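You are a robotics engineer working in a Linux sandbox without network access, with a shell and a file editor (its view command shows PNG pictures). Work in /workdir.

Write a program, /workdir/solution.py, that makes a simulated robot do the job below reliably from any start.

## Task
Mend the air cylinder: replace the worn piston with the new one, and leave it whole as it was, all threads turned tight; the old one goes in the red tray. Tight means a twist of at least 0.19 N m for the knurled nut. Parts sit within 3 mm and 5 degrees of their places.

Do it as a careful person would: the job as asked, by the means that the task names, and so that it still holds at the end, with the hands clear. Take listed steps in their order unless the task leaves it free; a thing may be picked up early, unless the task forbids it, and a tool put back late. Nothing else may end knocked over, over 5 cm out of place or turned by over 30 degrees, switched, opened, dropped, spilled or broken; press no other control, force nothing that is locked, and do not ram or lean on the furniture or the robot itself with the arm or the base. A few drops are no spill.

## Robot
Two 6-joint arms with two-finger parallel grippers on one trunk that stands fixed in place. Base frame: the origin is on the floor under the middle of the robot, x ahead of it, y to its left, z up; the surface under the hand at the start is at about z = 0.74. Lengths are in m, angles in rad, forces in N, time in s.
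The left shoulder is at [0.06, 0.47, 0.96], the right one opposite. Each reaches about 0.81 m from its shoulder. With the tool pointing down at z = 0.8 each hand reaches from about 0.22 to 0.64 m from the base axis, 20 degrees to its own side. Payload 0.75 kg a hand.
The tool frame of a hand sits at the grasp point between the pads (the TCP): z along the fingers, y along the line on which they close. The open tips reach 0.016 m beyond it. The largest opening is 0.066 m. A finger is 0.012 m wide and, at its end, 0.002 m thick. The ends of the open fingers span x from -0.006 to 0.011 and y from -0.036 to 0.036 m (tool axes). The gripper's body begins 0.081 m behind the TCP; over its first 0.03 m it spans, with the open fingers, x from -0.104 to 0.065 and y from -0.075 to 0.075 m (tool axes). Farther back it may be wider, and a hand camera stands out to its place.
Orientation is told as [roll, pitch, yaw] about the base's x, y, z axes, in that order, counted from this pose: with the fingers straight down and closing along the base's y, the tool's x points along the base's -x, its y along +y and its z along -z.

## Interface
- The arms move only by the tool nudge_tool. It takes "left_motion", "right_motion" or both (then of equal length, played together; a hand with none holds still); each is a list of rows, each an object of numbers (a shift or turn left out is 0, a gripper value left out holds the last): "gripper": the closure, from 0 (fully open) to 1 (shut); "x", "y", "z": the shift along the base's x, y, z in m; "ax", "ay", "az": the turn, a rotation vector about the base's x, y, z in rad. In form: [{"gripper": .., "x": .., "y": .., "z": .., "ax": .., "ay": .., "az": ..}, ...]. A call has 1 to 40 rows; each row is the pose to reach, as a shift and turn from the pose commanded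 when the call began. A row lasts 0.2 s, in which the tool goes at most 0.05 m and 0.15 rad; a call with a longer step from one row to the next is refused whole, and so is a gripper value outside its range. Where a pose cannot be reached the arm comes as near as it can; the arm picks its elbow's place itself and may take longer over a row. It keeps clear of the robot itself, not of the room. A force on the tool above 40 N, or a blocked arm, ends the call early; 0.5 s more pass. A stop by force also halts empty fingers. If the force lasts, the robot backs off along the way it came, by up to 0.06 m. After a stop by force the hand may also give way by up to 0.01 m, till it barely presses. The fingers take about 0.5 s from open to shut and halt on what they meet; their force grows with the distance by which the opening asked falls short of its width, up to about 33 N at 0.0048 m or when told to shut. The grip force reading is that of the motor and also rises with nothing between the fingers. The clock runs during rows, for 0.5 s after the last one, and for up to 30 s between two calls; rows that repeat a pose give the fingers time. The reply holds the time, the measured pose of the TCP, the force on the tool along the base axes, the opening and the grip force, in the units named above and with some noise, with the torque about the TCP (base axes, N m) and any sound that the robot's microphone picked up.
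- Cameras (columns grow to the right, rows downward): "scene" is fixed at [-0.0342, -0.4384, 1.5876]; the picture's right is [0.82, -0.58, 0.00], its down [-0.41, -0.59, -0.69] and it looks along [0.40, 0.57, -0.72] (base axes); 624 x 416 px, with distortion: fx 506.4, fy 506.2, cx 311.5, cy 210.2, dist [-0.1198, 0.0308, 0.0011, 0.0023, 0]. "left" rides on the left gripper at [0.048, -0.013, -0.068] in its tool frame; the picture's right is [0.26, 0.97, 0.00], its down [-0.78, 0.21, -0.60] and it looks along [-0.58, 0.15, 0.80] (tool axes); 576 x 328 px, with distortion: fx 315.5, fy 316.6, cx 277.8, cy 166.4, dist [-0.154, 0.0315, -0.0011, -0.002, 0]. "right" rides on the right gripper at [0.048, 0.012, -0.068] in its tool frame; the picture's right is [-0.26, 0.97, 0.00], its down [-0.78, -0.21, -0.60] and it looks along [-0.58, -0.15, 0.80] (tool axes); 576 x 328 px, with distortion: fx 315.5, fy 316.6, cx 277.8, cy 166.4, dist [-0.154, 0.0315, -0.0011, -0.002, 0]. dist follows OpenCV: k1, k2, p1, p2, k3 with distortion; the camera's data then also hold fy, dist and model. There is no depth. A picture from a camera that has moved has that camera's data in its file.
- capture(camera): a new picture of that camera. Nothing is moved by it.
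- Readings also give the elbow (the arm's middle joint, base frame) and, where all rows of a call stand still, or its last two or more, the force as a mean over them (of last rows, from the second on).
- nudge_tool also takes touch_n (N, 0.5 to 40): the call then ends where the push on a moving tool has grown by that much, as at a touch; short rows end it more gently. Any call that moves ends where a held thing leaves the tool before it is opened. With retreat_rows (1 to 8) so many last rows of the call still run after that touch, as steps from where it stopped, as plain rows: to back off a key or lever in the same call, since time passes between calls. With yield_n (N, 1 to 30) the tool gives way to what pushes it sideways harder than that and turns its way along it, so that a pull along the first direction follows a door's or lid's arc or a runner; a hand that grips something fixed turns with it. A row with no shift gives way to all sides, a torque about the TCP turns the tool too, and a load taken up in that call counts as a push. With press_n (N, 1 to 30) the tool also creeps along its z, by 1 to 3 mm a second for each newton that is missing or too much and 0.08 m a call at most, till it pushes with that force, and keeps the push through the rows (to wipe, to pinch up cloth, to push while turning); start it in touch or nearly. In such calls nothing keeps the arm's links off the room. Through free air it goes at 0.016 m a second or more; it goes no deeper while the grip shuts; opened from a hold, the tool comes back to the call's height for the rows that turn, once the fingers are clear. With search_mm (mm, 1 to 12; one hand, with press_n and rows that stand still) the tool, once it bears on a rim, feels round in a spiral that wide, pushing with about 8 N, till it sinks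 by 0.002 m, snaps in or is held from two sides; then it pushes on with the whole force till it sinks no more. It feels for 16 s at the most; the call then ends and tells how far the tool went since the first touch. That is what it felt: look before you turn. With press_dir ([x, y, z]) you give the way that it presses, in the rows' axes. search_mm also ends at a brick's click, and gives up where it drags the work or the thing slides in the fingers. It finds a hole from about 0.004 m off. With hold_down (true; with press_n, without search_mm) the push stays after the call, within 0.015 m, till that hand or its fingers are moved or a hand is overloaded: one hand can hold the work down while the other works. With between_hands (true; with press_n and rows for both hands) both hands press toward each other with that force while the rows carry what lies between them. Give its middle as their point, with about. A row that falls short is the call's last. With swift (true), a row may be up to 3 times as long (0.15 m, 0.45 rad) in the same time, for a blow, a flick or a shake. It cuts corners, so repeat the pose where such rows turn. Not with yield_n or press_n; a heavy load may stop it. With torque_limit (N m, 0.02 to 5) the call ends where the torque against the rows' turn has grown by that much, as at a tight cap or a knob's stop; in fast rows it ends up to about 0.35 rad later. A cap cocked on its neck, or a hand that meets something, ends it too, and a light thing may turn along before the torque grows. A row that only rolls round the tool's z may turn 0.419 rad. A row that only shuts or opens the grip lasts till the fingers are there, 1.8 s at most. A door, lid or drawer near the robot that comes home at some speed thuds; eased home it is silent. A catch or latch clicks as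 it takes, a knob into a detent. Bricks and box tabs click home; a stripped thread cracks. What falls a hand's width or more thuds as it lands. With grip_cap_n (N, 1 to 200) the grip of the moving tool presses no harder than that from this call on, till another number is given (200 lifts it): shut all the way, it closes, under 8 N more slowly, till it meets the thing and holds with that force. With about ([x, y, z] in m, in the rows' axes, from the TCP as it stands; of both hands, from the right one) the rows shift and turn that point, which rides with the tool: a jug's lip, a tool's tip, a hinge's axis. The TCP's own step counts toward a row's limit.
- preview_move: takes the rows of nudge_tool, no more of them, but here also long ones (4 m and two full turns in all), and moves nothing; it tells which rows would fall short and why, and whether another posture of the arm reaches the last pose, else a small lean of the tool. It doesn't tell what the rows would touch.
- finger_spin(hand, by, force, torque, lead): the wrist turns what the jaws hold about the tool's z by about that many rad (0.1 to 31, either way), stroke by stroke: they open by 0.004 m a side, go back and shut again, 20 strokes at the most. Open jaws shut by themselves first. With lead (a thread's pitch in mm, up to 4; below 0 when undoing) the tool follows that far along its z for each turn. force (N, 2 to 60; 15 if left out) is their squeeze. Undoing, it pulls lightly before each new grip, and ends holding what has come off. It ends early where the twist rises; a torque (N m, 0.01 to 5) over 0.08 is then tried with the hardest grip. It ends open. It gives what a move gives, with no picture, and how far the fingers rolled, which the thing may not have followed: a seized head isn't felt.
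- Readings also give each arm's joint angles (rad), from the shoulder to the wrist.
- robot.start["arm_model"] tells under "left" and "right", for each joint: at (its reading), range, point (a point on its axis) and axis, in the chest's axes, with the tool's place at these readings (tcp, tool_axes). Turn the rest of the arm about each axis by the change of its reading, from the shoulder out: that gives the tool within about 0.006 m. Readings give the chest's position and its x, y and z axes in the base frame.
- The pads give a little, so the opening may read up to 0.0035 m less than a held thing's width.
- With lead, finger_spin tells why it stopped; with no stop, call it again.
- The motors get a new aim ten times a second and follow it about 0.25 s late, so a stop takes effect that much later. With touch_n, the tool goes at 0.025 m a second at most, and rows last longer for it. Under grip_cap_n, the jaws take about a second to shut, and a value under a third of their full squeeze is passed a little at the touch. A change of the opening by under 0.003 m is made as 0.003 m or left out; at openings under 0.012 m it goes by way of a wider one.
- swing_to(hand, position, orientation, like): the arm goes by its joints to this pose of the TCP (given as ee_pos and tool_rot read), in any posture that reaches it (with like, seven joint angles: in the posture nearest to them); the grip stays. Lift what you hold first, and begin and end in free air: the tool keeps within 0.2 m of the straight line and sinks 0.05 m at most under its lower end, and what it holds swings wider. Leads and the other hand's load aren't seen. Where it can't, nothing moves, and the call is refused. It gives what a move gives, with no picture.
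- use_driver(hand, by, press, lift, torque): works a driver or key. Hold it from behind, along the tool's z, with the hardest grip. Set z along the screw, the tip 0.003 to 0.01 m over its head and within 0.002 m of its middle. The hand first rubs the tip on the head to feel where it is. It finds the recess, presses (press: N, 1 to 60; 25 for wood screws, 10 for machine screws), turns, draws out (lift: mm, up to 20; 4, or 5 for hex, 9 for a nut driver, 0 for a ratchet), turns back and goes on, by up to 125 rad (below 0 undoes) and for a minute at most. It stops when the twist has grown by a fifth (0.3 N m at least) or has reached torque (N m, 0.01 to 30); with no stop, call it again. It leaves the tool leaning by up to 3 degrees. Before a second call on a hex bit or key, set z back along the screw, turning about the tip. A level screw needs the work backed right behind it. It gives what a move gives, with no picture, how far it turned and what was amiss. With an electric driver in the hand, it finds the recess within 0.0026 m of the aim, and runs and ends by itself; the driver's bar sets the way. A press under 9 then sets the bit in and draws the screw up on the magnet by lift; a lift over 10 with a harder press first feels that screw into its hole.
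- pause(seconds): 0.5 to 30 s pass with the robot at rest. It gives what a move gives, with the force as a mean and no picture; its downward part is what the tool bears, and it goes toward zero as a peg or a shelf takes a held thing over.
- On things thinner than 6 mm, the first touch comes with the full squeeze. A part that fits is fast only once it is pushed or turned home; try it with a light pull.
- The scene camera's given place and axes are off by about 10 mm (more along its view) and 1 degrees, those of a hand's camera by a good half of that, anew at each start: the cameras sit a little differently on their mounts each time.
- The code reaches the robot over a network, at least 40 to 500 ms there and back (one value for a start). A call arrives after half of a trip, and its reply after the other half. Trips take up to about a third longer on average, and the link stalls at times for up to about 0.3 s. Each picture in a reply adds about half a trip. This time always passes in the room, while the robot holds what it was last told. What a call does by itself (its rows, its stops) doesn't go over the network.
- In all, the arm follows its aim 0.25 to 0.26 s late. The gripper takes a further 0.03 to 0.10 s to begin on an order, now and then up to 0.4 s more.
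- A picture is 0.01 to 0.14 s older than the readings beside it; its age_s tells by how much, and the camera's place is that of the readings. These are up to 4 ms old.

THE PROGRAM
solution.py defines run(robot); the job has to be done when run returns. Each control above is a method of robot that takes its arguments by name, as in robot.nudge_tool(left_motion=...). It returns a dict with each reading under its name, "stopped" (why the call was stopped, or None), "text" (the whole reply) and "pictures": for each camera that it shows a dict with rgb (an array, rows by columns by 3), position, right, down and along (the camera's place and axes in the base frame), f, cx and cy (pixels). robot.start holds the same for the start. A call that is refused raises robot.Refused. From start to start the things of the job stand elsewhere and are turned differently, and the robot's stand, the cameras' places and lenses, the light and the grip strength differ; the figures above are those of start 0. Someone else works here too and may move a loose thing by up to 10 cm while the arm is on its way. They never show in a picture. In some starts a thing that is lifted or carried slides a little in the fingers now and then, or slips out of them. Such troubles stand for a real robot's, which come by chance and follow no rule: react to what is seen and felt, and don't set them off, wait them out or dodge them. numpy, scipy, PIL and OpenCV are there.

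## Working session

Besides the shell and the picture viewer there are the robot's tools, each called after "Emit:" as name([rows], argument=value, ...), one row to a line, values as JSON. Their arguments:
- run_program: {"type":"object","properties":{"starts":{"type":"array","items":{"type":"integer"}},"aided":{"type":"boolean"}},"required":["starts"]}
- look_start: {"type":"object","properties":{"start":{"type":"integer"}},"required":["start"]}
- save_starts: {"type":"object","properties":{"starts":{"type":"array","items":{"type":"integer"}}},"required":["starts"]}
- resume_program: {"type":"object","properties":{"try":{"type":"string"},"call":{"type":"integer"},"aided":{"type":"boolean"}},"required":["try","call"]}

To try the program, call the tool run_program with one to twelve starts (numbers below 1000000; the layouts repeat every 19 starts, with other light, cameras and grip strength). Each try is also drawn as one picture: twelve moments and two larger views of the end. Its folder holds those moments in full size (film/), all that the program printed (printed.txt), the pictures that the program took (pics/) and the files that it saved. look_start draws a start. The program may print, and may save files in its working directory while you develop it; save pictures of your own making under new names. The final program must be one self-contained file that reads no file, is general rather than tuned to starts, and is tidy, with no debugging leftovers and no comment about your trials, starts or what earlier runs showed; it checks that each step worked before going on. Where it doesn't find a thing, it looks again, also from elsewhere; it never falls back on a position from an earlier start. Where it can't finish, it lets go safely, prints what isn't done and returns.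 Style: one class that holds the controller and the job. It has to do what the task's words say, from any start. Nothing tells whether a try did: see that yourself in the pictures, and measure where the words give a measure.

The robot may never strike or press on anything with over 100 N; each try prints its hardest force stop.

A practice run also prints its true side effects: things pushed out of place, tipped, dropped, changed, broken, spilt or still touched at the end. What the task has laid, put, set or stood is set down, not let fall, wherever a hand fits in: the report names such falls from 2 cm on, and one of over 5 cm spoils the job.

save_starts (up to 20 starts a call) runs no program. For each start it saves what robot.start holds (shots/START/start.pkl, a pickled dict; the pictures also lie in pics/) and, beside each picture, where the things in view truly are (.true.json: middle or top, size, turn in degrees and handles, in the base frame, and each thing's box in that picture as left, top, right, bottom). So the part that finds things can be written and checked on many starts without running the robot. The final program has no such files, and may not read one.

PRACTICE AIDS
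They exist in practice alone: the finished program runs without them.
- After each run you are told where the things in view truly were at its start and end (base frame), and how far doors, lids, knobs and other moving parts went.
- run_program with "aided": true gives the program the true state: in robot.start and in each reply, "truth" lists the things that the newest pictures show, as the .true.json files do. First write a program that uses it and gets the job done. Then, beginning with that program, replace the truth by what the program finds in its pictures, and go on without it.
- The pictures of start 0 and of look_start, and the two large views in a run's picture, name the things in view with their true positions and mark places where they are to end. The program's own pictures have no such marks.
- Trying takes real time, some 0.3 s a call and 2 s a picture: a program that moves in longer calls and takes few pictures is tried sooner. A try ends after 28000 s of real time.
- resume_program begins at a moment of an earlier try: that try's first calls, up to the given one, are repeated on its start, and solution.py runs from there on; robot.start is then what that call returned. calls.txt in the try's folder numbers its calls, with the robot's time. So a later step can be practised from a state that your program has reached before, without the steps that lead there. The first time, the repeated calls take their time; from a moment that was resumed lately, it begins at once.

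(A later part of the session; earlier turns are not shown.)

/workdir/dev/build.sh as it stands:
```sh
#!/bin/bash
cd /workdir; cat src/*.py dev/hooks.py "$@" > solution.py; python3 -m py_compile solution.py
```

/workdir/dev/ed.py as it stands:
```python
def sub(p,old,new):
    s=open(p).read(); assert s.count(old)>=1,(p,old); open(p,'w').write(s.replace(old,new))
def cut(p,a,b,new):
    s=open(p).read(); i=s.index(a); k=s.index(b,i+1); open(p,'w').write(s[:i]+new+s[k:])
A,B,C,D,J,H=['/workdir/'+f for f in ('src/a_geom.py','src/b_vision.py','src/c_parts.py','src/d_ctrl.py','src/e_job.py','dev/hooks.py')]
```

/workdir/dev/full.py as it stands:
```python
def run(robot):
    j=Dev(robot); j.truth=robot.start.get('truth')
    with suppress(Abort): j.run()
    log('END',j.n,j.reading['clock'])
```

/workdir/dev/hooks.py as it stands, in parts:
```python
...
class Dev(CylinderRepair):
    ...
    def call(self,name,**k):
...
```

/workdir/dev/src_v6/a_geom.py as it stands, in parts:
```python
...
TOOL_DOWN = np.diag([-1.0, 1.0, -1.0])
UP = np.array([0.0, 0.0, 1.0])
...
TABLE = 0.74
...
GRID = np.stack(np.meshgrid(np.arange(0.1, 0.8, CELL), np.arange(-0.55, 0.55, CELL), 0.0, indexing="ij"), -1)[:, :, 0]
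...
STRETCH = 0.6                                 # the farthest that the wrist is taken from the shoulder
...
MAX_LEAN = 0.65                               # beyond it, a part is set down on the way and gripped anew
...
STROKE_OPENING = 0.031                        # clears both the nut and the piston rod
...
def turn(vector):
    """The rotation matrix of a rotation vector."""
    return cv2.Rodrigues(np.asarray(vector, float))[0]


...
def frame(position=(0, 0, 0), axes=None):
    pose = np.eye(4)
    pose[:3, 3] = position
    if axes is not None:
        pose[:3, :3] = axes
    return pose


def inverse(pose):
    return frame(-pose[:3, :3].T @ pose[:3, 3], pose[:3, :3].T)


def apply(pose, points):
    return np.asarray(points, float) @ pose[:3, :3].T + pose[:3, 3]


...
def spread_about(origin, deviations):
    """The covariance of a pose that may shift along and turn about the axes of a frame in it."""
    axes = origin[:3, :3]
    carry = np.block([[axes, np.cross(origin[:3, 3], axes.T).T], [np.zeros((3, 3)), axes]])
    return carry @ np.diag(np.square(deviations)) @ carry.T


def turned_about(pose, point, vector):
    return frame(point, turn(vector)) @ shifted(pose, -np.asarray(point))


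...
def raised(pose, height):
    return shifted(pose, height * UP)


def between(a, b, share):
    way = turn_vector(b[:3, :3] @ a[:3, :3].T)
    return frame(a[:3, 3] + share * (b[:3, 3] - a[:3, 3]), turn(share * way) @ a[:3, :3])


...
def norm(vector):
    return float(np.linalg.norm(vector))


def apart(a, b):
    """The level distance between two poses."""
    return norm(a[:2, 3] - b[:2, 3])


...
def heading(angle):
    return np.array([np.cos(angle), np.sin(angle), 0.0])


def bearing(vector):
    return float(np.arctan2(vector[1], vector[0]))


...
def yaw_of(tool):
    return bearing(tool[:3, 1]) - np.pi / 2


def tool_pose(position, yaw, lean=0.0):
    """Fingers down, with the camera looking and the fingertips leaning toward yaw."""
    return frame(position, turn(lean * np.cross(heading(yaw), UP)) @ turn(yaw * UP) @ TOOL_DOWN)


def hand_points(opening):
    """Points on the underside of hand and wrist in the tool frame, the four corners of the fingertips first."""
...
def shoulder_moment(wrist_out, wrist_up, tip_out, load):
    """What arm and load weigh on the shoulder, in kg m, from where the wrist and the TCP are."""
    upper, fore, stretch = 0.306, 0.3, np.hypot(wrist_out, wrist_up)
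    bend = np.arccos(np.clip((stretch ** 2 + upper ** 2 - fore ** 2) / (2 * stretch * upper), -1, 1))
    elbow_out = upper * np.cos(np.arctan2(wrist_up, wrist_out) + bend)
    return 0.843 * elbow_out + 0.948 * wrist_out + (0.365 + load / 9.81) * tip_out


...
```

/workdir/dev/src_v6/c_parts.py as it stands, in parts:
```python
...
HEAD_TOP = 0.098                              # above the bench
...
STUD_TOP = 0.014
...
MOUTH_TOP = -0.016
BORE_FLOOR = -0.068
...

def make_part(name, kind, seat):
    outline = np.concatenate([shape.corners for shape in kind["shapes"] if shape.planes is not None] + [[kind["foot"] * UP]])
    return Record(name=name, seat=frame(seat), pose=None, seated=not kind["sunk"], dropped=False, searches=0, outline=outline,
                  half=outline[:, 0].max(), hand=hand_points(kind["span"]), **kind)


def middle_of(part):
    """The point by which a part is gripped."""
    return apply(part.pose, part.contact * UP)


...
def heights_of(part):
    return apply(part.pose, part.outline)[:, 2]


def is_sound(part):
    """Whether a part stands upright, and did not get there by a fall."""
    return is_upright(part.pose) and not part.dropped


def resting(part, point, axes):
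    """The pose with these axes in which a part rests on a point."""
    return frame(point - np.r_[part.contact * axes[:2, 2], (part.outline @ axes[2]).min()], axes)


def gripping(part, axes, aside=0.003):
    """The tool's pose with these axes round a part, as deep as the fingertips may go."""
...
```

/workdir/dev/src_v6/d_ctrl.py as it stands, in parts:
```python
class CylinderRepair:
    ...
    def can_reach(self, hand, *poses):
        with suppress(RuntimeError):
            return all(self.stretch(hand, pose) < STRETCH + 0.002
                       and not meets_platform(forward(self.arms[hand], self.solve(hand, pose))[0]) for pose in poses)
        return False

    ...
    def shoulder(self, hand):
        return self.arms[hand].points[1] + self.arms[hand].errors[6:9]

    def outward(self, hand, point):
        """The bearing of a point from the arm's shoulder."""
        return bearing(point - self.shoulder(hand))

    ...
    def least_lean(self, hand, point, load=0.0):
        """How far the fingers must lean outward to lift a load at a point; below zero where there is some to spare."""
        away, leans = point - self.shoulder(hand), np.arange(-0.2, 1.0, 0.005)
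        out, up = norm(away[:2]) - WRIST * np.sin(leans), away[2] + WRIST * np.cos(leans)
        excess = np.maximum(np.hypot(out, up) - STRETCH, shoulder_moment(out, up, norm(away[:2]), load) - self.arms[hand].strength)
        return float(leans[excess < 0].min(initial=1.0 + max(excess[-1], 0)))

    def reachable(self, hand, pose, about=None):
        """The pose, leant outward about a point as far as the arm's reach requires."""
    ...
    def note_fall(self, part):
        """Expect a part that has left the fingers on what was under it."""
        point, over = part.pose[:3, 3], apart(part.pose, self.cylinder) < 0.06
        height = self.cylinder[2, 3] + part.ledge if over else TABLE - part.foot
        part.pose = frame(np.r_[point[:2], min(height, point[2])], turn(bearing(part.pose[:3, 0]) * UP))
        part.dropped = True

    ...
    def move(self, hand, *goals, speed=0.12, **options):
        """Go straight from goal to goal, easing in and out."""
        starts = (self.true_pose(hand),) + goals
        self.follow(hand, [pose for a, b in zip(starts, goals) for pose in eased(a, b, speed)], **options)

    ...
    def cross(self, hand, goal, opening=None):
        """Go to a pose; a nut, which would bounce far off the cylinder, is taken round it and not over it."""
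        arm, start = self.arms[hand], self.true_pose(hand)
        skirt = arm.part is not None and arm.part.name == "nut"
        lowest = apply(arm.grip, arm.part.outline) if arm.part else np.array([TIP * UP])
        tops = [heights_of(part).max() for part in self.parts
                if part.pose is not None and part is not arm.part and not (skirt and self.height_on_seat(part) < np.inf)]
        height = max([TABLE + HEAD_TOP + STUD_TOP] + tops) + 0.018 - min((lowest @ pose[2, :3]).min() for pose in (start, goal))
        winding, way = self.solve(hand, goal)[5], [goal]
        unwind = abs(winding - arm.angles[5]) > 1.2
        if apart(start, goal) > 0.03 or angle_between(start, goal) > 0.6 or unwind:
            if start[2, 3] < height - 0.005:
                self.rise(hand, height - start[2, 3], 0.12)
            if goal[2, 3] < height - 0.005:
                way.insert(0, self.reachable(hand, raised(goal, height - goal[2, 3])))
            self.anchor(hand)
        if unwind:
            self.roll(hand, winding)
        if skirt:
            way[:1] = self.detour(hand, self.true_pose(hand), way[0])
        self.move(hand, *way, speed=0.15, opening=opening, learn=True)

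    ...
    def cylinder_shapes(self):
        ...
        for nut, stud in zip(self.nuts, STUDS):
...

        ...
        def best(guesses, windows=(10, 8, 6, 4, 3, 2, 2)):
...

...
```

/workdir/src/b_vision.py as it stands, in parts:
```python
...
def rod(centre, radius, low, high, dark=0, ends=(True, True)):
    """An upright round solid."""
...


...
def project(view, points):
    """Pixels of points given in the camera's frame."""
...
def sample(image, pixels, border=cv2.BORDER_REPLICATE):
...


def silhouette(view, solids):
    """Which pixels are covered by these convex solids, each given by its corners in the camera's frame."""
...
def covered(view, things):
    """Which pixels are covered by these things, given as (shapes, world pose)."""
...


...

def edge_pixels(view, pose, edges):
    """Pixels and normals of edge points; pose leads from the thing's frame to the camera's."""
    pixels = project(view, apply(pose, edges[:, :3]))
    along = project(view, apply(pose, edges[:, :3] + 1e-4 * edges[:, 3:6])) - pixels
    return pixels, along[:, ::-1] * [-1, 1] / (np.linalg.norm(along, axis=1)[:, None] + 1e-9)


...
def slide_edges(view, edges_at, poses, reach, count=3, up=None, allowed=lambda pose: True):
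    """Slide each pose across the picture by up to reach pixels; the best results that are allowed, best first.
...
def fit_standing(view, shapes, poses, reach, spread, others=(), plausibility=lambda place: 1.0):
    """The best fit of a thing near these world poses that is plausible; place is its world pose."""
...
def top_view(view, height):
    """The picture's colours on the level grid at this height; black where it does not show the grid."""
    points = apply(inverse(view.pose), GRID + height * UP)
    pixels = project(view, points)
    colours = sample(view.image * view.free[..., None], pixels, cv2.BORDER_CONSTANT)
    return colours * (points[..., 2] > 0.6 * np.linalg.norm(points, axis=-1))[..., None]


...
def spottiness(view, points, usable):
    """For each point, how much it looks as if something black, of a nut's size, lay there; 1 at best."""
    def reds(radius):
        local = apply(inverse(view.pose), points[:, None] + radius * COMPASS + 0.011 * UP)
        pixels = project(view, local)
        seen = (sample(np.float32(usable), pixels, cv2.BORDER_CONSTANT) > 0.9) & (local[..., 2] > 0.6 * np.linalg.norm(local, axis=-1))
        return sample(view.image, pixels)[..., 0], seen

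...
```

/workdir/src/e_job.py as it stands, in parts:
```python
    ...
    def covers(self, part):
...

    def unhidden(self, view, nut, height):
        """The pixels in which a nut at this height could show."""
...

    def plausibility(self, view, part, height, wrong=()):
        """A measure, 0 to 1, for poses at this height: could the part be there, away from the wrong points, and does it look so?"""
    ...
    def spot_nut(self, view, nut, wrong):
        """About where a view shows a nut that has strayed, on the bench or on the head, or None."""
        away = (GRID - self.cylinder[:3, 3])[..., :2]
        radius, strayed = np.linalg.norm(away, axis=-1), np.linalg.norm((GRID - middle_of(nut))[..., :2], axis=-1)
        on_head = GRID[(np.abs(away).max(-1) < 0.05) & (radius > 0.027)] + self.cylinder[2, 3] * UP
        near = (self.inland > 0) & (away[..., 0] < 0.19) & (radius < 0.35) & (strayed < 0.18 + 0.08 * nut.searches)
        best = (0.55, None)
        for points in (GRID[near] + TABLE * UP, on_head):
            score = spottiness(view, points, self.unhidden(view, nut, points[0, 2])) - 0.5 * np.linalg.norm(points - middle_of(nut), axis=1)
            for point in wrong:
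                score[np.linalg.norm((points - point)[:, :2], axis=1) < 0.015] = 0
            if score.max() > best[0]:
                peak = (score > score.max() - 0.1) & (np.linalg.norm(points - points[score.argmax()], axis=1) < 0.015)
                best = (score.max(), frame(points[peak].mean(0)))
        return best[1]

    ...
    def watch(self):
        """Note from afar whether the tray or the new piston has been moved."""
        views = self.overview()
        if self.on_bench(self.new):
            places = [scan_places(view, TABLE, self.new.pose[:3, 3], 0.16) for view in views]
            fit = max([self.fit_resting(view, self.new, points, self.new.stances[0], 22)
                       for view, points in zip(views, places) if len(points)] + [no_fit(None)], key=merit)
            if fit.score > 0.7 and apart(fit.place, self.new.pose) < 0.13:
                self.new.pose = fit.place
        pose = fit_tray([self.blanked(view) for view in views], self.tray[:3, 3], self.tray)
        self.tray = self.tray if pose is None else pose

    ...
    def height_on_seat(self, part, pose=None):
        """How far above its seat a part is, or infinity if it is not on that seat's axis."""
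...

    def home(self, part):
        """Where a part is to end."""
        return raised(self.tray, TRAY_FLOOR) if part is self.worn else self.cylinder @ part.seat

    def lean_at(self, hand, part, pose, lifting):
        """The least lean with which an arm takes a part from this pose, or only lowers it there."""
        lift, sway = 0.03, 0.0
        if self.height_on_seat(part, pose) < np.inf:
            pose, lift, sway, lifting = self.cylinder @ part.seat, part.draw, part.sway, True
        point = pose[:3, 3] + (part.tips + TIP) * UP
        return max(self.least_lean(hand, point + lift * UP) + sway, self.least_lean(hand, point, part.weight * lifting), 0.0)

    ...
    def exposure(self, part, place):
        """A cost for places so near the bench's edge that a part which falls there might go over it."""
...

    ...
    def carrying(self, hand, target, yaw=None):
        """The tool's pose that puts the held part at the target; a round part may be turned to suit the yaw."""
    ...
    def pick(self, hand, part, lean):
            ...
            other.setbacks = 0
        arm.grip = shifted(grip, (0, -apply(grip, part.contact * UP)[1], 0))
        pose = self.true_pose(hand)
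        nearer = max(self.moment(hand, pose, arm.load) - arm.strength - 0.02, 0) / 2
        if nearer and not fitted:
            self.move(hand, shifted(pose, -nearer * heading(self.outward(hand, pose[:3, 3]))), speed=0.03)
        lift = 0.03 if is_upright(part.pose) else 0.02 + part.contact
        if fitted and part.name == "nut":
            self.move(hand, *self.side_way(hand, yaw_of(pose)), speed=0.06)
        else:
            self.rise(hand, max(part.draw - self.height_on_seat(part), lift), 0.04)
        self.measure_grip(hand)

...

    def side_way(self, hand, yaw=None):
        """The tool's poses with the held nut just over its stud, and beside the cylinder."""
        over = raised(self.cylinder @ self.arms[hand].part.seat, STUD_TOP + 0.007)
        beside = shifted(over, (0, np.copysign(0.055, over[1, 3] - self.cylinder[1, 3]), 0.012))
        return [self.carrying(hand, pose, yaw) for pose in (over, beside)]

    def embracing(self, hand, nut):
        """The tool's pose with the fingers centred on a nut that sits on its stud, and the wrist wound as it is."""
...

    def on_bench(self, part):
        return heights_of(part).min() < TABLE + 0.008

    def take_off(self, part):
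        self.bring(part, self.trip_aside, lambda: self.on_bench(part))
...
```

```bash
cd /workdir; python3 - <<'E'
exec(open('/workdir/dev/ed.py').read())
sub(J,'np.copysign(0.055, over','np.copysign(0.068, over')
E
cat src/*.py > /tmp/all.py; awk 'length>120{print FILENAME":"FNR": "length}' src/*.py | wc -l; python3 - <<'E'
import ast,re,collections
src=open('/tmp/all.py').read(); t=ast.parse(src)
names=[n.name for n in ast.walk(t) if isinstance(n,ast.FunctionDef)]+[x.id for n in t.body if isinstance(n,ast.Assign) for tg in n.targets for x in ast.walk(tg) if isinstance(x,ast.Name)]+[a.asname or a.name for n in t.body if isinstance(n,(ast.Import,ast.ImportFrom)) for a in n.names]
for n in names:
    c=len(re.findall(r'\b'+n+r'\b',src))
    if c<2: print('unused',n)
for f in ast.walk(t):
    if isinstance(f,ast.FunctionDef):
        st={x.id for x in ast.walk(f) if isinstance(x,ast.Name) and isinstance(x.ctx,ast.Store)}|{a.arg for a in f.args.args}
        ld={x.id for x in ast.walk(f) if isinstance(x,ast.Name) and isinstance(x.ctx,ast.Load)}
        if st-ld-{'_'}: print(f.name,st-ld-{'_'})
for k in 'foot contact tips width span weight leans swing sway draw stops sunk ledge yaws stances margin away least patch light blue half hand outline searches setbacks strength parked belief covariance'.split():
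    if not re.search(r'\.'+k+r'\b',src): print('attr unused',k)
print([f.name for f in ast.walk(t) if isinstance(f,ast.FunctionDef) and not ast.get_docstring(f)])
E
awk 'length>120{print FILENAME":"FNR": "$0}' src/*.py
```

```text
46
unused __init__
on_bench {'self'}
['turn_vector', 'frame', 'inverse', 'apply', 'offset_of', 'turned_about', 'shifted', 'raised', 'between', 'norm', 'heading', 'bearing', 'wrap', 'is_upright', 'angle_between', 'yaw_of', 'pose_error', 'box', 'plate', 'circle', 'hidden', 'make_view', 'sample', 'in_view', 'no_fit', 'direction_index', 'merit', 'is_red', 'nut_shapes', 'make_part', 'heights_of', 'run', 'edges_at', 'reds', 'inside', '__init__', 'read_pose', 'call', 'can_reach', 'opening', 'shoulder', 'stretch', 'moment', 'holds', 'rise', 'set_opening', 'camera_pose', 'mount', 'cylinder_shapes', 'loose_shapes', 'note_bench', 'covers', 'obstacles', 'trip_to_look', 'set_down', 'nut_height', 'survey', 'on_bench', 'take_off', 'remove_nuts', 'remove_head', 'in_tray', 'lay_in_tray', 'remove_piston', 'lower_piston', 'lower_head', 'fit', 'fit_piston', 'fit_head', 'fit_nuts', 'steps', 'run', 'edges_at', 'edges_at', 'best', 'measure', 'edges_at', 'hovering', 'attempt']
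src/a_geom.py:174:     sections = ((0.016, -0.0017, 0.0082, 0.002), (0.0, -0.007, 0.012, 0.009), (-0.016, -0.014, 0.016, 0.017), (-0.04, -0.023, 0.025, 0.027))
src/b_vision.py:160:     return silhouette(view, [apply(back @ pose, shape.corners) for shapes, pose in things for shape in shapes if shape.planes is not None])
src/b_vision.py:317:         guesses = slide_edges(view, edges_at, guesses, reach, 4, back[:3, 2], lambda pose: plausibility(view.pose @ pose) > 0.5)
src/b_vision.py:396:         seen = (sample(np.float32(usable), pixels, cv2.BORDER_CONSTANT) > 0.9) & (local[..., 2] > 0.6 * np.linalg.norm(local, axis=-1))
src/b_vision.py:405:     """The tray's pose from where the views show red or bench: as before if nothing speaks against that, None if in doubt."""
src/b_vision.py:418:     scores = np.array([cv2.filter2D(evidence.clip(-1, 1), -1, mask / mask.sum(), borderType=cv2.BORDER_CONSTANT) for mask in masks])
src/c_parts.py:18:         rod((0, 0), 0.045, BORE_FLOOR, MOUTH_TOP), *(rod(stud, 0.0036, BORE_FLOOR, 0.0, ends=(False, False)) for stud in STUDS)]
src/c_parts.py:46:             sunk=0, ledge=0.03, yaws=(0, -0.15, 0.15, -0.3, 0.3, -0.45, 0.45, -0.6, 0.6, -0.75, 0.75), stances=((0, 0.012),),
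src/c_parts.py:57:     outline = np.concatenate([shape.corners for shape in kind["shapes"] if shape.planes is not None] + [[kind["foot"] * UP]])
src/c_parts.py:58:     return Record(name=name, seat=frame(seat), pose=None, seated=not kind["sunk"], dropped=False, searches=0, outline=outline,
src/c_parts.py:69:     return part.pose is not None and norm(pose[:3, 3] - part.pose[:3, 3]) < 0.012 and pose[:3, 2] @ part.pose[:3, 2] > 0.9
src/d_ctrl.py:68:         """The joint readings at which the tool truly has this pose; without near, with the wrist wound as it needs to be."""
src/d_ctrl.py:103:         excess = np.maximum(np.hypot(out, up) - STRETCH, shoulder_moment(out, up, norm(away[:2]), load) - self.arms[hand].strength)
src/d_ctrl.py:164:             self.call("swing_to", hand=hand, position=pose[:3, 3].tolist(), like=np.insert(arm.command * arm.signs, 2, 0.0).tolist(),
src/d_ctrl.py:175:             lead = np.clip(np.clip(lead, -friction, friction) + (following - angles) * friction / 0.0015, -friction, friction)
src/d_ctrl.py:218:                 if part.pose is not None and part is not arm.part and not (skirt and self.height_on_seat(part) < np.inf)]
src/d_ctrl.py:219:         height = max([TABLE + HEAD_TOP + STUD_TOP] + tops) + 0.018 - min((lowest @ pose[2, :3]).min() for pose in (start, goal))
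src/d_ctrl.py:324:         return [(part.shapes, part.pose) for part in self.parts if part.pose is not None and not part.seated and part is not but]
src/d_ctrl.py:367:         for distance, swing, lean in ((0.14, 0, 0.1), (0.12, 0.9, 0), (0.13, 0, 0.3), (0.12, -0.9, 0), (0.17, 0.4, 0.2), (0.17, -0.4, 0)):
src/e_job.py:32:                     self.cylinder = frame(np.r_[fit.place[:2, 3], TABLE + HEAD_TOP], turn(bearing(fit.place[:3, 0]) * UP))
src/e_job.py:47:         things = self.covers(nut) if height < TABLE + 0.04 else [(other.shapes, other.pose) for other in self.nuts if other is not nut]
src/e_job.py:51:         """A measure, 0 to 1, for poses at this height: could the part be there, away from the wrong points, and does it look so?"""
src/e_job.py:76:         spread = spread_about(frame(part.contact * UP, turn((0, -tilt, 0))), [0.006, 0.006, 0.001 + 0.04 * leeway, leeway, leeway, 0.2])
src/e_job.py:79:             poses = [resting(part, point, turn((spin + yaw) * UP) @ turn((0, tilt, 0))) for point in points for yaw in some]
src/e_job.py:91:             score = spottiness(view, points, self.unhidden(view, nut, points[0, 2])) - 0.5 * np.linalg.norm(points - middle_of(nut), axis=1)
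src/e_job.py:107:                 levels.append(apply(self.cylinder, list(product((-0.033, 0, 0.033), (-0.033, 0, 0.033), [part.ledge + part.foot]))))
src/e_job.py:174:         view.free[silhouette(view, [apply(inverse(view.pose) @ self.worn.pose, 1.08 * self.worn.shapes[0].corners)])] = 0
src/e_job.py:222:         return max(self.least_lean(hand, point + lift * UP) + sway, self.least_lean(hand, point, part.weight * lifting), 0.0)
src/e_job.py:229:             over_rod = max(heading(self.outward(hand, self.cylinder[:3, 3])) @ apply(frame(axes=self.cylinder[:3, :3]), part.seat[:3, 3]), 0)
src/e_job.py:230:             cost = lean * (1 + 30 * over_rod) + 0.1 * norm(start[:3, 3] - self.shoulder(hand)) + 0.015 * arm.parked + 0.05 * arm.setbacks
src/e_job.py:243:             there.cost += onward.cost + 2 * max(onward.lean - MAX_LEAN, 0) + 0.3 * abs(apart(place, self.cylinder) - part.away) + self.exposure(part, place)
src/e_job.py:267:         out, things, fitted = self.outward(hand, part.pose[:3, 3]), self.obstacles(part), self.height_on_seat(part) < np.inf
src/e_job.py:269:             yaws = [self.outward(hand, self.cylinder[:3, 3]) + bearing(part.pose[:3, 0]) - bearing(self.cylinder[:3, 0])]
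src/e_job.py:272:         poses = [self.reachable(hand, gripping(part, tool_pose(UP, yaw, lean)[:3, :3]), middle_of(part)) for yaw in yaws]
src/e_job.py:304:         """The tool's pose that rests the held part on a place: upright if the hand can lean so far, else on its side or top."""
src/e_job.py:309:         return resting(arm.part, apply(place, arm.part.foot * UP), (tool_pose(UP, yaw, lean) @ arm.grip)[:3, :3]) @ inverse(arm.grip)
src/e_job.py:315:         free = (room > max(part.half, 0.03)) & (np.abs(cells[..., 1] - self.cylinder[1, 3]) < 0.365 - max(part.half, 0.04))
src/e_job.py:321:         return [frame(cell, self.cylinder[:3, :3]) for cell in cells[np.linalg.norm(cells - near[:3, 3], axis=1).argsort()]]
src/e_job.py:367:         guesses = [back @ turned_about(arm.grip, contact, (0, step * part.swing, 0)) for step in (0, -1, 1, -2, 2, -3, 3)]
src/e_job.py:404:             yaw, cost = self.outward(hand, place[:3, 3]) + swing, apart(place, near) + 0.02 * abs(swing) + self.exposure(arm.part, place)
src/e_job.py:414:                     if cost < best[0] and self.can_reach(hand, *(self.reachable(hand, pose, place[:3, 3]) for pose in poses)):
src/e_job.py:536:         """Wind the wrist back to start above a nut, where the piston rod is not in the way, then grip and roll to end."""
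src/e_job.py:537:         self.move(hand, self.reachable(hand, raised(self.embracing(hand, nut), 0.017)), speed=0.08, opening=STROKE_OPENING)
src/e_job.py:581:         """Turn a nut till it resists with this twist, or till the grip slips at one that is enough; notes how far it gave."""
src/e_job.py:618:             fit = fit_standing(view, self.cylinder_shapes(), [self.cylinder], 30, [0.02, 0.02, 0.012, 0.015, 0.015, 0.03])
src/e_job.py:635:         for part, plan in ((self.head, self.trip_aside), (self.worn, self.trip_home), (self.new, self.trip_home), (self.head, self.trip_home)):
```

```bash
cd /workdir; cp -r src dev/src_v7; cat > /tmp/e.py <<'E'
exec(open('/workdir/dev/ed.py').read())
sub(A,'''    sections = ((0.016, -0.0017, 0.0082, 0.002), (0.0, -0.007, 0.012, 0.009), (-0.016, -0.014, 0.016, 0.017), (-0.04, -0.023, 0.025, 0.027))''',
'''    sections = ((0.016, -0.0017, 0.0082, 0.002), (0.0, -0.007, 0.012, 0.009),
                (-0.016, -0.014, 0.016, 0.017), (-0.04, -0.023, 0.025, 0.027))''')
sub(B,'''    return silhouette(view, [apply(back @ pose, shape.corners) for shapes, pose in things for shape in shapes if shape.planes is not None])''',
'''    return silhouette(view, [apply(back @ pose, shape.corners)
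                             for shapes, pose in things for shape in shapes if shape.planes is not None])''')
sub(B,'''        guesses = slide_edges(view, edges_at, guesses, reach, 4, back[:3, 2], lambda pose: plausibility(view.pose @ pose) > 0.5)''',
'''        guesses = slide_edges(view, edges_at, guesses, reach, 4, back[:3, 2],
                              lambda pose: plausibility(view.pose @ pose) > 0.5)''')
sub(B,'''        pixels = project(view, local)
        seen = (sample(np.float32(usable), pixels, cv2.BORDER_CONSTANT) > 0.9) & (local[..., 2] > 0.6 * np.linalg.norm(local, axis=-1))
''','''        pixels = project(view, local)
        seen = (sample(np.float32(usable), pixels, cv2.BORDER_CONSTANT) > 0.9) & is_ahead(local)
''')
sub(B,'''    return colours * (points[..., 2] > 0.6 * np.linalg.norm(points, axis=-1))[..., None]''','''    return colours * is_ahead(points)[..., None]''')
sub(B,'''def edge_pixels(view''','''def is_ahead(points):
    """Which points, given in the camera's frame, lie within the lens's field."""
    return points[..., 2] > 0.6 * np.linalg.norm(points, axis=-1)


def edge_pixels(view''')
sub(B,'''"""The tray's pose from where the views show red or bench: as before if nothing speaks against that, None if in doubt."""''',
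'''"""The tray's pose from where the views show red or bench: as before if that still fits, None if in doubt."""''')
sub(B,'''    scores = np.array([cv2.filter2D(evidence.clip(-1, 1), -1, mask / mask.sum(), borderType=cv2.BORDER_CONSTANT) for mask in masks])''',
'''    scores = np.array([cv2.filter2D(evidence.clip(-1, 1), -1, mask / mask.sum(), borderType=cv2.BORDER_CONSTANT)
                       for mask in masks])''')
sub(C,'''        rod((0, 0), 0.045, BORE_FLOOR, MOUTH_TOP), *(rod(''','''        rod((0, 0), 0.045, BORE_FLOOR, MOUTH_TOP),
        *(rod(''')
sub(C,'''yaws=(0, -0.15, 0.15, -0.3, 0.3, -0.45, 0.45, -0.6, 0.6, -0.75, 0.75), stances''','''yaws=0.15 * np.array([0, -1, 1, -2, 2, -3, 3, -4, 4, -5, 5]), stances''')
cut(C,'def make_part','def middle_of','''def make_part(name, kind, seat):
    """A part of this kind, with its place in the cylinder's frame; its pose is yet to be found."""
    solids = [shape.corners for shape in kind["shapes"] if shape.planes is not None]
    outline = np.concatenate(solids + [[kind["foot"] * UP]])
    return Record(name=name, seat=frame(seat), pose=None, seated=not kind["sunk"], dropped=False, searches=0, gave=0.0,
                  outline=outline, half=outline[:, 0].max(), hand=hand_points(kind["span"]), **kind)


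''')
sub(C,'''    return part.pose is not None and norm(pose[:3, 3] - part.pose[:3, 3]) < 0.012 and pose[:3, 2] @ part.pose[:3, 2] > 0.9''',
'''    return (part.pose is not None and norm(pose[:3, 3] - part.pose[:3, 3]) < 0.012
            and pose[:3, 2] @ part.pose[:3, 2] > 0.9)''')
sub(C,'''def is_sound(part):''','''def on_bench(part):
    return heights_of(part).min() < TABLE + 0.008


def is_sound(part):''')
sub(J,'''    def on_bench(self, part):
        return heights_of(part).min() < TABLE + 0.008

''','')
sub(J,'self.on_bench(','on_bench(')
sub(D,'''"""The joint readings at which the tool truly has this pose; without near, with the wrist wound as it needs to be."""''',
'''"""The joint readings at which the tool truly has this pose; without near, the wrist is wound as needed."""''')
sub(D,'''        excess = np.maximum(np.hypot(out, up) - STRETCH, shoulder_moment(out, up, norm(away[:2]), load) - self.arms[hand].strength)''',
'''        moment = shoulder_moment(out, up, norm(away[:2]), load)
        excess = np.maximum(np.hypot(out, up) - STRETCH, moment - self.arms[hand].strength)''')
sub(D,'''            self.call("swing_to", hand=hand, position=pose[:3, 3].tolist(), like=np.insert(arm.command * arm.signs, 2, 0.0).tolist(),
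                      orientation=Rotation.from_matrix(pose[:3, :3] @ TOOL_DOWN).as_euler("xyz").tolist())''',
'''            self.call("swing_to", hand=hand, position=pose[:3, 3].tolist(),
                      orientation=Rotation.from_matrix(pose[:3, :3] @ TOOL_DOWN).as_euler("xyz").tolist(),
                      like=np.insert(arm.command * arm.signs, 2, 0.0).tolist())''')
sub(D,'''            lead = np.clip(np.clip(lead, -friction, friction) + (following - angles) * friction / 0.0015, -friction, friction)''',
'''            lead = lead.clip(-friction, friction) + (following - angles) * friction / 0.0015
            lead = lead.clip(-friction, friction)''')
sub(D,'''        tops = [heights_of(part).max() for part in self.parts
                if part.pose is not None and part is not arm.part and not (skirt and self.height_on_seat(part) < np.inf)]
        height = max([TABLE + HEAD_TOP + STUD_TOP] + tops) + 0.018 - min((lowest @ pose[2, :3]).min() for pose in (start, goal))
''','''        others = [part for part in self.parts if part.pose is not None and part is not arm.part]
        tops = [heights_of(part).max() for part in others if not (skirt and self.on_axis(part))]
        overhang = -min((lowest @ pose[2, :3]).min() for pose in (start, goal))
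        height = max([TABLE + HEAD_TOP + STUD_TOP] + tops) + 0.018 + overhang
''')
sub(J,'''    def home(self, part):''','''    def on_axis(self, part, pose=None):
        return self.height_on_seat(part, pose) < np.inf

    def home(self, part):''')
sub(J,'self.height_on_seat(part, pose) < np.inf:','self.on_axis(part, pose):')
sub(J,'self.height_on_seat(part) < np.inf','self.on_axis(part)')
sub(D,'''        return [(part.shapes, part.pose) for part in self.parts if part.pose is not None and not part.seated and part is not but]''',
'''        return [(part.shapes, part.pose) for part in self.parts
                if part.pose is not None and not part.seated and part is not but]''')
sub(D,'''        for distance, swing, lean in ((0.14, 0, 0.1), (0.12, 0.9, 0), (0.13, 0, 0.3), (0.12, -0.9, 0), (0.17, 0.4, 0.2), (0.17, -0.4, 0)):''',
'''        for distance, swing, lean in ((0.14, 0, 0.1), (0.12, 0.9, 0), (0.13, 0, 0.3), (0.12, -0.9, 0),
                                      (0.17, 0.4, 0.2), (0.17, -0.4, 0)):''')
sub(J,'''                    self.cylinder = frame(np.r_[fit.place[:2, 3], TABLE + HEAD_TOP], turn(bearing(fit.place[:3, 0]) * UP))''',
'''                    self.cylinder = levelled(fit.place, TABLE + HEAD_TOP)''')
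sub(D,'''        point, over = part.pose[:3, 3], apart(part.pose, self.cylinder) < 0.06
        height = self.cylinder[2, 3] + part.ledge if over else TABLE - part.foot
        part.pose = frame(np.r_[point[:2], min(height, point[2])], turn(bearing(part.pose[:3, 0]) * UP))
''','''        height = self.cylinder[2, 3] + part.ledge if apart(part.pose, self.cylinder) < 0.06 else TABLE - part.foot
        part.pose = levelled(part.pose, min(height, part.pose[2, 3]))
''')
sub(A,'''def between(a, b, share):''','''def levelled(pose, height):
    """The upright pose at this height that is over or under a pose and turned like it."""
    return frame(np.r_[pose[:2, 3], height], turn(bearing(pose[:3, 0]) * UP))


def between(a, b, share):''')
sub(J,'''        things = self.covers(nut) if height < TABLE + 0.04 else [(other.shapes, other.pose) for other in self.nuts if other is not nut]
        return (view.free > 0) & ~covered(view, things)''','''        others = [(other.shapes, other.pose) for other in self.nuts if other is not nut]
        return (view.free > 0) & ~covered(view, self.covers(nut) if height < TABLE + 0.04 else others)''')
sub(J,'''"""A measure, 0 to 1, for poses at this height: could the part be there, away from the wrong points, and does it look so?"""''',
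'''"""A measure, 0 to 1, for poses at this height: can the part be there, off the wrong points; does it look so?"""''')
sub(J,'''        spread = spread_about(frame(part.contact * UP, turn((0, -tilt, 0))), [0.006, 0.006, 0.001 + 0.04 * leeway, leeway, leeway, 0.2])''',
'''        spread = spread_about(frame(part.contact * UP, turn((0, -tilt, 0))),
                              [0.006, 0.006, 0.001 + 0.04 * leeway, leeway, leeway, 0.2])''')
sub(J,'''            poses = [resting(part, point, turn((spin + yaw) * UP) @ turn((0, tilt, 0))) for point in points for yaw in some]''',
'''            poses = [resting(part, point, turn((spin + yaw) * UP) @ turn((0, tilt, 0)))
                     for point, yaw in product(points, some)]''')
sub(J,'''            score = spottiness(view, points, self.unhidden(view, nut, points[0, 2])) - 0.5 * np.linalg.norm(points - middle_of(nut), axis=1)''',
'''            score = spottiness(view, points, self.unhidden(view, nut, points[0, 2]))
            score -= 0.5 * np.linalg.norm(points - middle_of(nut), axis=1)''')
sub(J,'''        for points in (GRID[near] + TABLE * UP, on_head):''','''        for points in filter(len, (GRID[near] + TABLE * UP, on_head)):''')
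sub(J,'''                levels.append(apply(self.cylinder, list(product((-0.033, 0, 0.033), (-0.033, 0, 0.033), [part.ledge + part.foot]))))''',
'''                steps = (-0.033, 0, 0.033)
                levels.append(apply(self.cylinder, list(product(steps, steps, [part.ledge + part.foot]))))''')
sub(J,'''        view.free[silhouette(view, [apply(inverse(view.pose) @ self.worn.pose, 1.08 * self.worn.shapes[0].corners)])] = 0''',
'''        corners = apply(inverse(view.pose) @ self.worn.pose, 1.08 * self.worn.shapes[0].corners)
        view.free[silhouette(view, [corners])] = 0''')
sub(J,'''        return max(self.least_lean(hand, point + lift * UP) + sway, self.least_lean(hand, point, part.weight * lifting), 0.0)''',
'''        return max(self.least_lean(hand, point + lift * UP) + sway,
                   self.least_lean(hand, point, part.weight * lifting), 0.0)''')
sub(J,'''            over_rod = max(heading(self.outward(hand, self.cylinder[:3, 3])) @ apply(frame(axes=self.cylinder[:3, :3]), part.seat[:3, 3]), 0)
            cost = lean * (1 + 30 * over_rod) + 0.1 * norm(start[:3, 3] - self.shoulder(hand)) + 0.015 * arm.parked + 0.05 * arm.setbacks
            cost += 0.5 * max(norm(end[:2, 3] - self.shoulder(hand)[:2]) - 0.56, 0)
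''','''            past_rod = heading(self.outward(hand, self.cylinder[:3, 3])) @ self.cylinder[:3, :3] @ part.seat[:3, 3]
            cost = (lean * (1 + 30 * max(past_rod, 0)) + 0.1 * norm(start[:3, 3] - self.shoulder(hand))
                    + 0.5 * max(norm(end[:2, 3] - self.shoulder(hand)[:2]) - 0.56, 0)
                    + 0.015 * arm.parked + 0.05 * arm.setbacks)
''')
sub(J,'''            there.cost += onward.cost + 2 * max(onward.lean - MAX_LEAN, 0) + 0.3 * abs(apart(place, self.cylinder) - part.away) + self.exposure(part, place)''',
'''            there.cost += (onward.cost + 2 * max(onward.lean - MAX_LEAN, 0) + self.exposure(part, place)
                           + 0.3 * abs(apart(place, self.cylinder) - part.away))''')
sub(J,'''            yaws = [self.outward(hand, self.cylinder[:3, 3]) + bearing(part.pose[:3, 0]) - bearing(self.cylinder[:3, 0])]''',
'''            askew = bearing(part.pose[:3, 0]) - bearing(self.cylinder[:3, 0])
            yaws = [self.outward(hand, self.cylinder[:3, 3]) + askew]''')
sub(J,'''        poses = [self.reachable(hand, gripping(part, tool_pose(UP, yaw, lean)[:3, :3]), middle_of(part)) for yaw in yaws]''',
'''        poses = [self.reachable(hand, gripping(part, tool_pose(UP, yaw, lean)[:3, :3]), middle_of(part))
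                 for yaw in yaws]''')
sub(J,'''"""The tool's pose that rests the held part on a place: upright if the hand can lean so far, else on its side or top."""''',
'''"""The tool's pose that rests the held part on a place: upright if it can lean so far, else on side or top."""''')
sub(J,'''        return resting(arm.part, apply(place, arm.part.foot * UP), (tool_pose(UP, yaw, lean) @ arm.grip)[:3, :3]) @ inverse(arm.grip)''',
'''        axes = (tool_pose(UP, yaw, lean) @ arm.grip)[:3, :3]
        return resting(arm.part, apply(place, arm.part.foot * UP), axes) @ inverse(arm.grip)''')
sub(J,'''        free = (room > max(part.half, 0.03)) & (np.abs(cells[..., 1] - self.cylinder[1, 3]) < 0.365 - max(part.half, 0.04))
        cells = cells[free & (cells[..., 0] > 0.26 + part.half / 2) & (cells[..., 0] < self.cylinder[0, 3] + 0.1)]
''','''        beside = np.abs(cells[..., 1] - self.cylinder[1, 3]) < 0.365 - max(part.half, 0.04)
        ahead = (cells[..., 0] > 0.26 + part.half / 2) & (cells[..., 0] < self.cylinder[0, 3] + 0.1)
        cells = cells[(room > max(part.half, 0.03)) & beside & ahead]
''')
sub(J,'''        return [frame(cell, self.cylinder[:3, :3]) for cell in cells[np.linalg.norm(cells - near[:3, 3], axis=1).argsort()]]''',
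'''        order = np.linalg.norm(cells - near[:3, 3], axis=1).argsort()
        return [frame(cell, self.cylinder[:3, :3]) for cell in cells[order]]''')
sub(J,'''        guesses = [back @ turned_about(arm.grip, contact, (0, step * part.swing, 0)) for step in (0, -1, 1, -2, 2, -3, 3)]''',
'''        guesses = [back @ turned_about(arm.grip, contact, (0, step * part.swing, 0))
                   for step in (0, -1, 1, -2, 2, -3, 3)]''')
sub(J,'''            yaw, cost = self.outward(hand, place[:3, 3]) + swing, apart(place, near) + 0.02 * abs(swing) + self.exposure(arm.part, place)''',
'''            yaw = self.outward(hand, place[:3, 3]) + swing
            cost = apart(place, near) + 0.02 * abs(swing) + self.exposure(arm.part, place)''')
sub(J,'''                    if cost < best[0] and self.can_reach(hand, *(self.reachable(hand, pose, place[:3, 3]) for pose in poses)):''',
'''                    leant = (self.reachable(hand, pose, place[:3, 3]) for pose in poses)
                    if cost < best[0] and self.can_reach(hand, *leant):''')
sub(J,'''"""Wind the wrist back to start above a nut, where the piston rod is not in the way, then grip and roll to end."""
        self.move(hand, self.reachable(hand, raised(self.embracing(hand, nut), 0.017)), speed=0.08, opening=STROKE_OPENING)''',
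'''"""Wind the wrist back to start above a nut, clear of the piston rod, then grip and roll to end."""
        above = self.reachable(hand, raised(self.embracing(hand, nut), 0.017))
        self.move(hand, above, speed=0.08, opening=STROKE_OPENING)''')
sub(J,'''"""Turn a nut till it resists with this twist, or till the grip slips at one that is enough; notes how far it gave."""''',
'''"""Turn a nut till it resists with this twist, or the grip slips at one that is enough; notes how far it gave."""''')
sub(J,'''            fit = fit_standing(view, self.cylinder_shapes(), [self.cylinder], 30, [0.02, 0.02, 0.012, 0.015, 0.015, 0.03])''',
'''            spread = [0.02, 0.02, 0.012, 0.015, 0.015, 0.03]
            fit = fit_standing(view, self.cylinder_shapes(), [self.cylinder], 30, spread)''')
sub(J,'''        for part, plan in ((self.head, self.trip_aside), (self.worn, self.trip_home), (self.new, self.trip_home), (self.head, self.trip_home)):''',
'''        for part, plan in ((self.head, self.trip_aside), (self.worn, self.trip_home),
                           (self.new, self.trip_home), (self.head, self.trip_home)):''')
E
python3 /tmp/e.py; awk 'length>120{print FILENAME":"FNR": "length": "$0}' src/*.py; cat /tmp/mk.py
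```

```text
src/e_job.py:601: 121:         """Turn a nut till it resists with this twist, or the grip slips at one that is enough; notes how far it gave."""
exec(open('/workdir/dev/mock.py').read())
import pickle
for l in map(int,sys.argv[1:]):
    s,r=trial(l,0); print(*[m for m in s.msgs if m.startswith('!!')][:6],sep='\n')
    pickle.dump((s.track,s.cylinder,s.tray),open('/tmp/track%d.pkl'%l,'wb'))
```

```bash
cd /workdir; python3 - <<'E'
exec(open('/workdir/dev/ed.py').read())
sub(J,'''"""Turn a nut till it resists with this twist, or the grip slips at one that is enough; notes how far it gave."""''',
'''"""Turn a nut till it resists with this twist, or the grip slips at a high one; notes how far it gave."""''')
E
timeout 500 python3 /tmp/mk.py 13 0 4 2>&1 | tail -12; grep -l . runs/0[12]*/dev.log runs/030*/dev.log runs/032*/dev.log 2>/dev/null | while read f; do grep -H 'RECOVER.*slipped' $f | cut -c6-150; done
```

```text
== layout 13 seed 0 drops () ok clock 1270 picks 13 cpu 34
!! recover a pose is out of the right arm's reach persist attempt pick pick move follow solve
!! recover a pose is out of the right arm's reach persist attempt pick pick move follow solve
== layout 0 seed 0 drops () ok clock 1253 picks 12 cpu 29

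== layout 4 seed 0 drops () ok clock 1257 picks 12 cpu 34

024_start13/dev.log:!! RECOVER the nut slipped out of the fingers | persist attempt put_aside set_down set_down travel cross move follow follow s
024_start18/dev.log:!! RECOVER the worn piston slipped out of the fingers | persist attempt put_aside set_down set_down travel cross move follow 
026_start10/dev.log:!! RECOVER the nut slipped out of the fingers | persist attempt put_aside set_down set_down travel cross move follow follow s
027_start10/dev.log:!! RECOVER the nut slipped out of the fingers | persist attempt put_aside set_down set_down move follow follow send
027_start11/dev.log:!! RECOVER the new piston slipped out of the fingers | persist attempt put_aside set_down set_down travel cross rise rise mov
027_start13/dev.log:!! RECOVER the nut slipped out of the fingers | persist attempt put_aside set_down set_down travel cross move follow follow s
027_start15/dev.log:!! RECOVER the nut slipped out of the fingers | persist attempt put_aside set_down set_down travel cross move follow follow s
027_start15/dev.log:!! RECOVER the nut slipped out of the fingers | persist attempt put_aside set_down set_down travel cross rise rise move follo
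030_start1/dev.log:!! RECOVER the nut slipped out of the fingers | persist attempt put_aside set_down set_down travel cross move follow follow se
030_start1/dev.log:!! RECOVER the nut slipped out of the fingers | persist attempt put_aside set_down set_down travel cross roll send
030_start18/dev.log:!! RECOVER the nut slipped out of the fingers | persist attempt pick rise rise move follow follow send
030_start18/dev.log:!! RECOVER the nut slipped out of the fingers | persist attempt run_on travel cross rise rise move follow follow send
030_start18/dev.log:!! RECOVER the nut slipped out of the fingers | persist attempt run_on travel cross rise rise move follow follow send
030_start4/dev.log:!! RECOVER the nut slipped out of the fingers | persist attempt run_on travel cross roll send
030_start8/dev.log:!! RECOVER the nut slipped out of the fingers | persist attempt pick rise rise move follow follow send
032_start0/dev.log:!! RECOVER the nut slipped out of the fingers | persist attempt put_aside set_down set_down travel cross move follow follow se
032_start0/dev.log:!! RECOVER the nut slipped out of the fingers | persist attempt pick move follow follow send
032_start11/dev.log:!! RECOVER the nut slipped out of the fingers | persist attempt pick rise rise move follow follow send
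032_start13/dev.log:!! RECOVER the nut slipped out of the fingers | persist attempt put_aside set_down set_down travel cross roll send
032_start18/dev.log:!! RECOVER the nut slipped out of the fingers | persist attempt pick move follow follow send
032_start4/dev.log:!! RECOVER the nut slipped out of the fingers | persist attempt pick move follow follow send
```

```bash
cd /workdir; python3 - <<'E'
exec(open('/workdir/dev/ed.py').read())
sub(J,'''    def side_way(self, hand, yaw=None):
        """The tool's poses with the held nut just over its stud, and beside the cylinder."""''','''    def side_way(self, hand, swing=0.0):
        """The tool's poses, turned by swing, with the held nut just over its stud and beside the cylinder."""''')
sub(J,'''        return [self.carrying(hand, pose, yaw) for pose in (over, beside)]''','''        return [self.carrying(hand, pose, self.outward(hand, pose[:3, 3]) + swing) for pose in (over, beside)]''')
sub(J,'''            self.move(hand, *self.side_way(hand, yaw_of(pose)), speed=0.06)''','''            self.move(hand, *self.side_way(hand, yaw_of(pose) - self.outward(hand, part.pose[:3, 3])), speed=0.06)''')
E
(timeout 560 python3 /tmp/mk.py 13 1 2 3 5 6 7 8 9 10 > /tmp/o1 2>&1 &  timeout 560 python3 /tmp/mk.py 11 12 14 15 16 17 18 0 4 > /tmp/o2 2>&1; wait); grep -v '^$' /tmp/o1 /tmp/o2 | cut -c1-200
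```

```text
/tmp/o1:== layout 13 seed 0 drops () ok clock 1260 picks 13 cpu 43
/tmp/o1:== layout 1 seed 0 drops () ok clock 1313 picks 14 cpu 50
/tmp/o1:== layout 2 seed 0 drops () ok clock 1241 picks 12 cpu 41
/tmp/o1:== layout 3 seed 0 drops () ok clock 1292 picks 12 cpu 37
/tmp/o1:== layout 5 seed 0 drops () ok clock 1228 picks 12 cpu 42
/tmp/o1:== layout 6 seed 0 drops () ok clock 1287 picks 12 cpu 41
/tmp/o1:== layout 7 seed 0 drops () ok clock 1244 picks 12 cpu 36
/tmp/o1:== layout 8 seed 0 drops () ok clock 1322 picks 14 cpu 46
/tmp/o1:== layout 9 seed 0 drops () ok clock 1310 picks 14 cpu 37
/tmp/o1:== layout 10 seed 0 drops () ok clock 1221 picks 12 cpu 30
/tmp/o2:== layout 11 seed 0 drops () ok clock 1282 picks 13 cpu 42
/tmp/o2:== layout 12 seed 0 drops () ok clock 1272 picks 13 cpu 55
/tmp/o2:== layout 14 seed 0 drops () ok clock 1288 picks 13 cpu 43
/tmp/o2:== layout 15 seed 0 drops () ok clock 1243 picks 12 cpu 38
/tmp/o2:== layout 16 seed 0 drops () ok clock 1288 picks 12 cpu 40
/tmp/o2:== layout 17 seed 0 drops () ok clock 1298 picks 13 cpu 37
/tmp/o2:== layout 18 seed 0 drops () ok clock 1321 picks 14 cpu 37
/tmp/o2:== layout 0 seed 0 drops () ok clock 1253 picks 12 cpu 36
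/tmp/o2:== layout 4 seed 0 drops () ok clock 1257 picks 12 cpu 44
```

```bash
cd /workdir; dev/build.sh dev/full.py && echo built
```

```text
built
```

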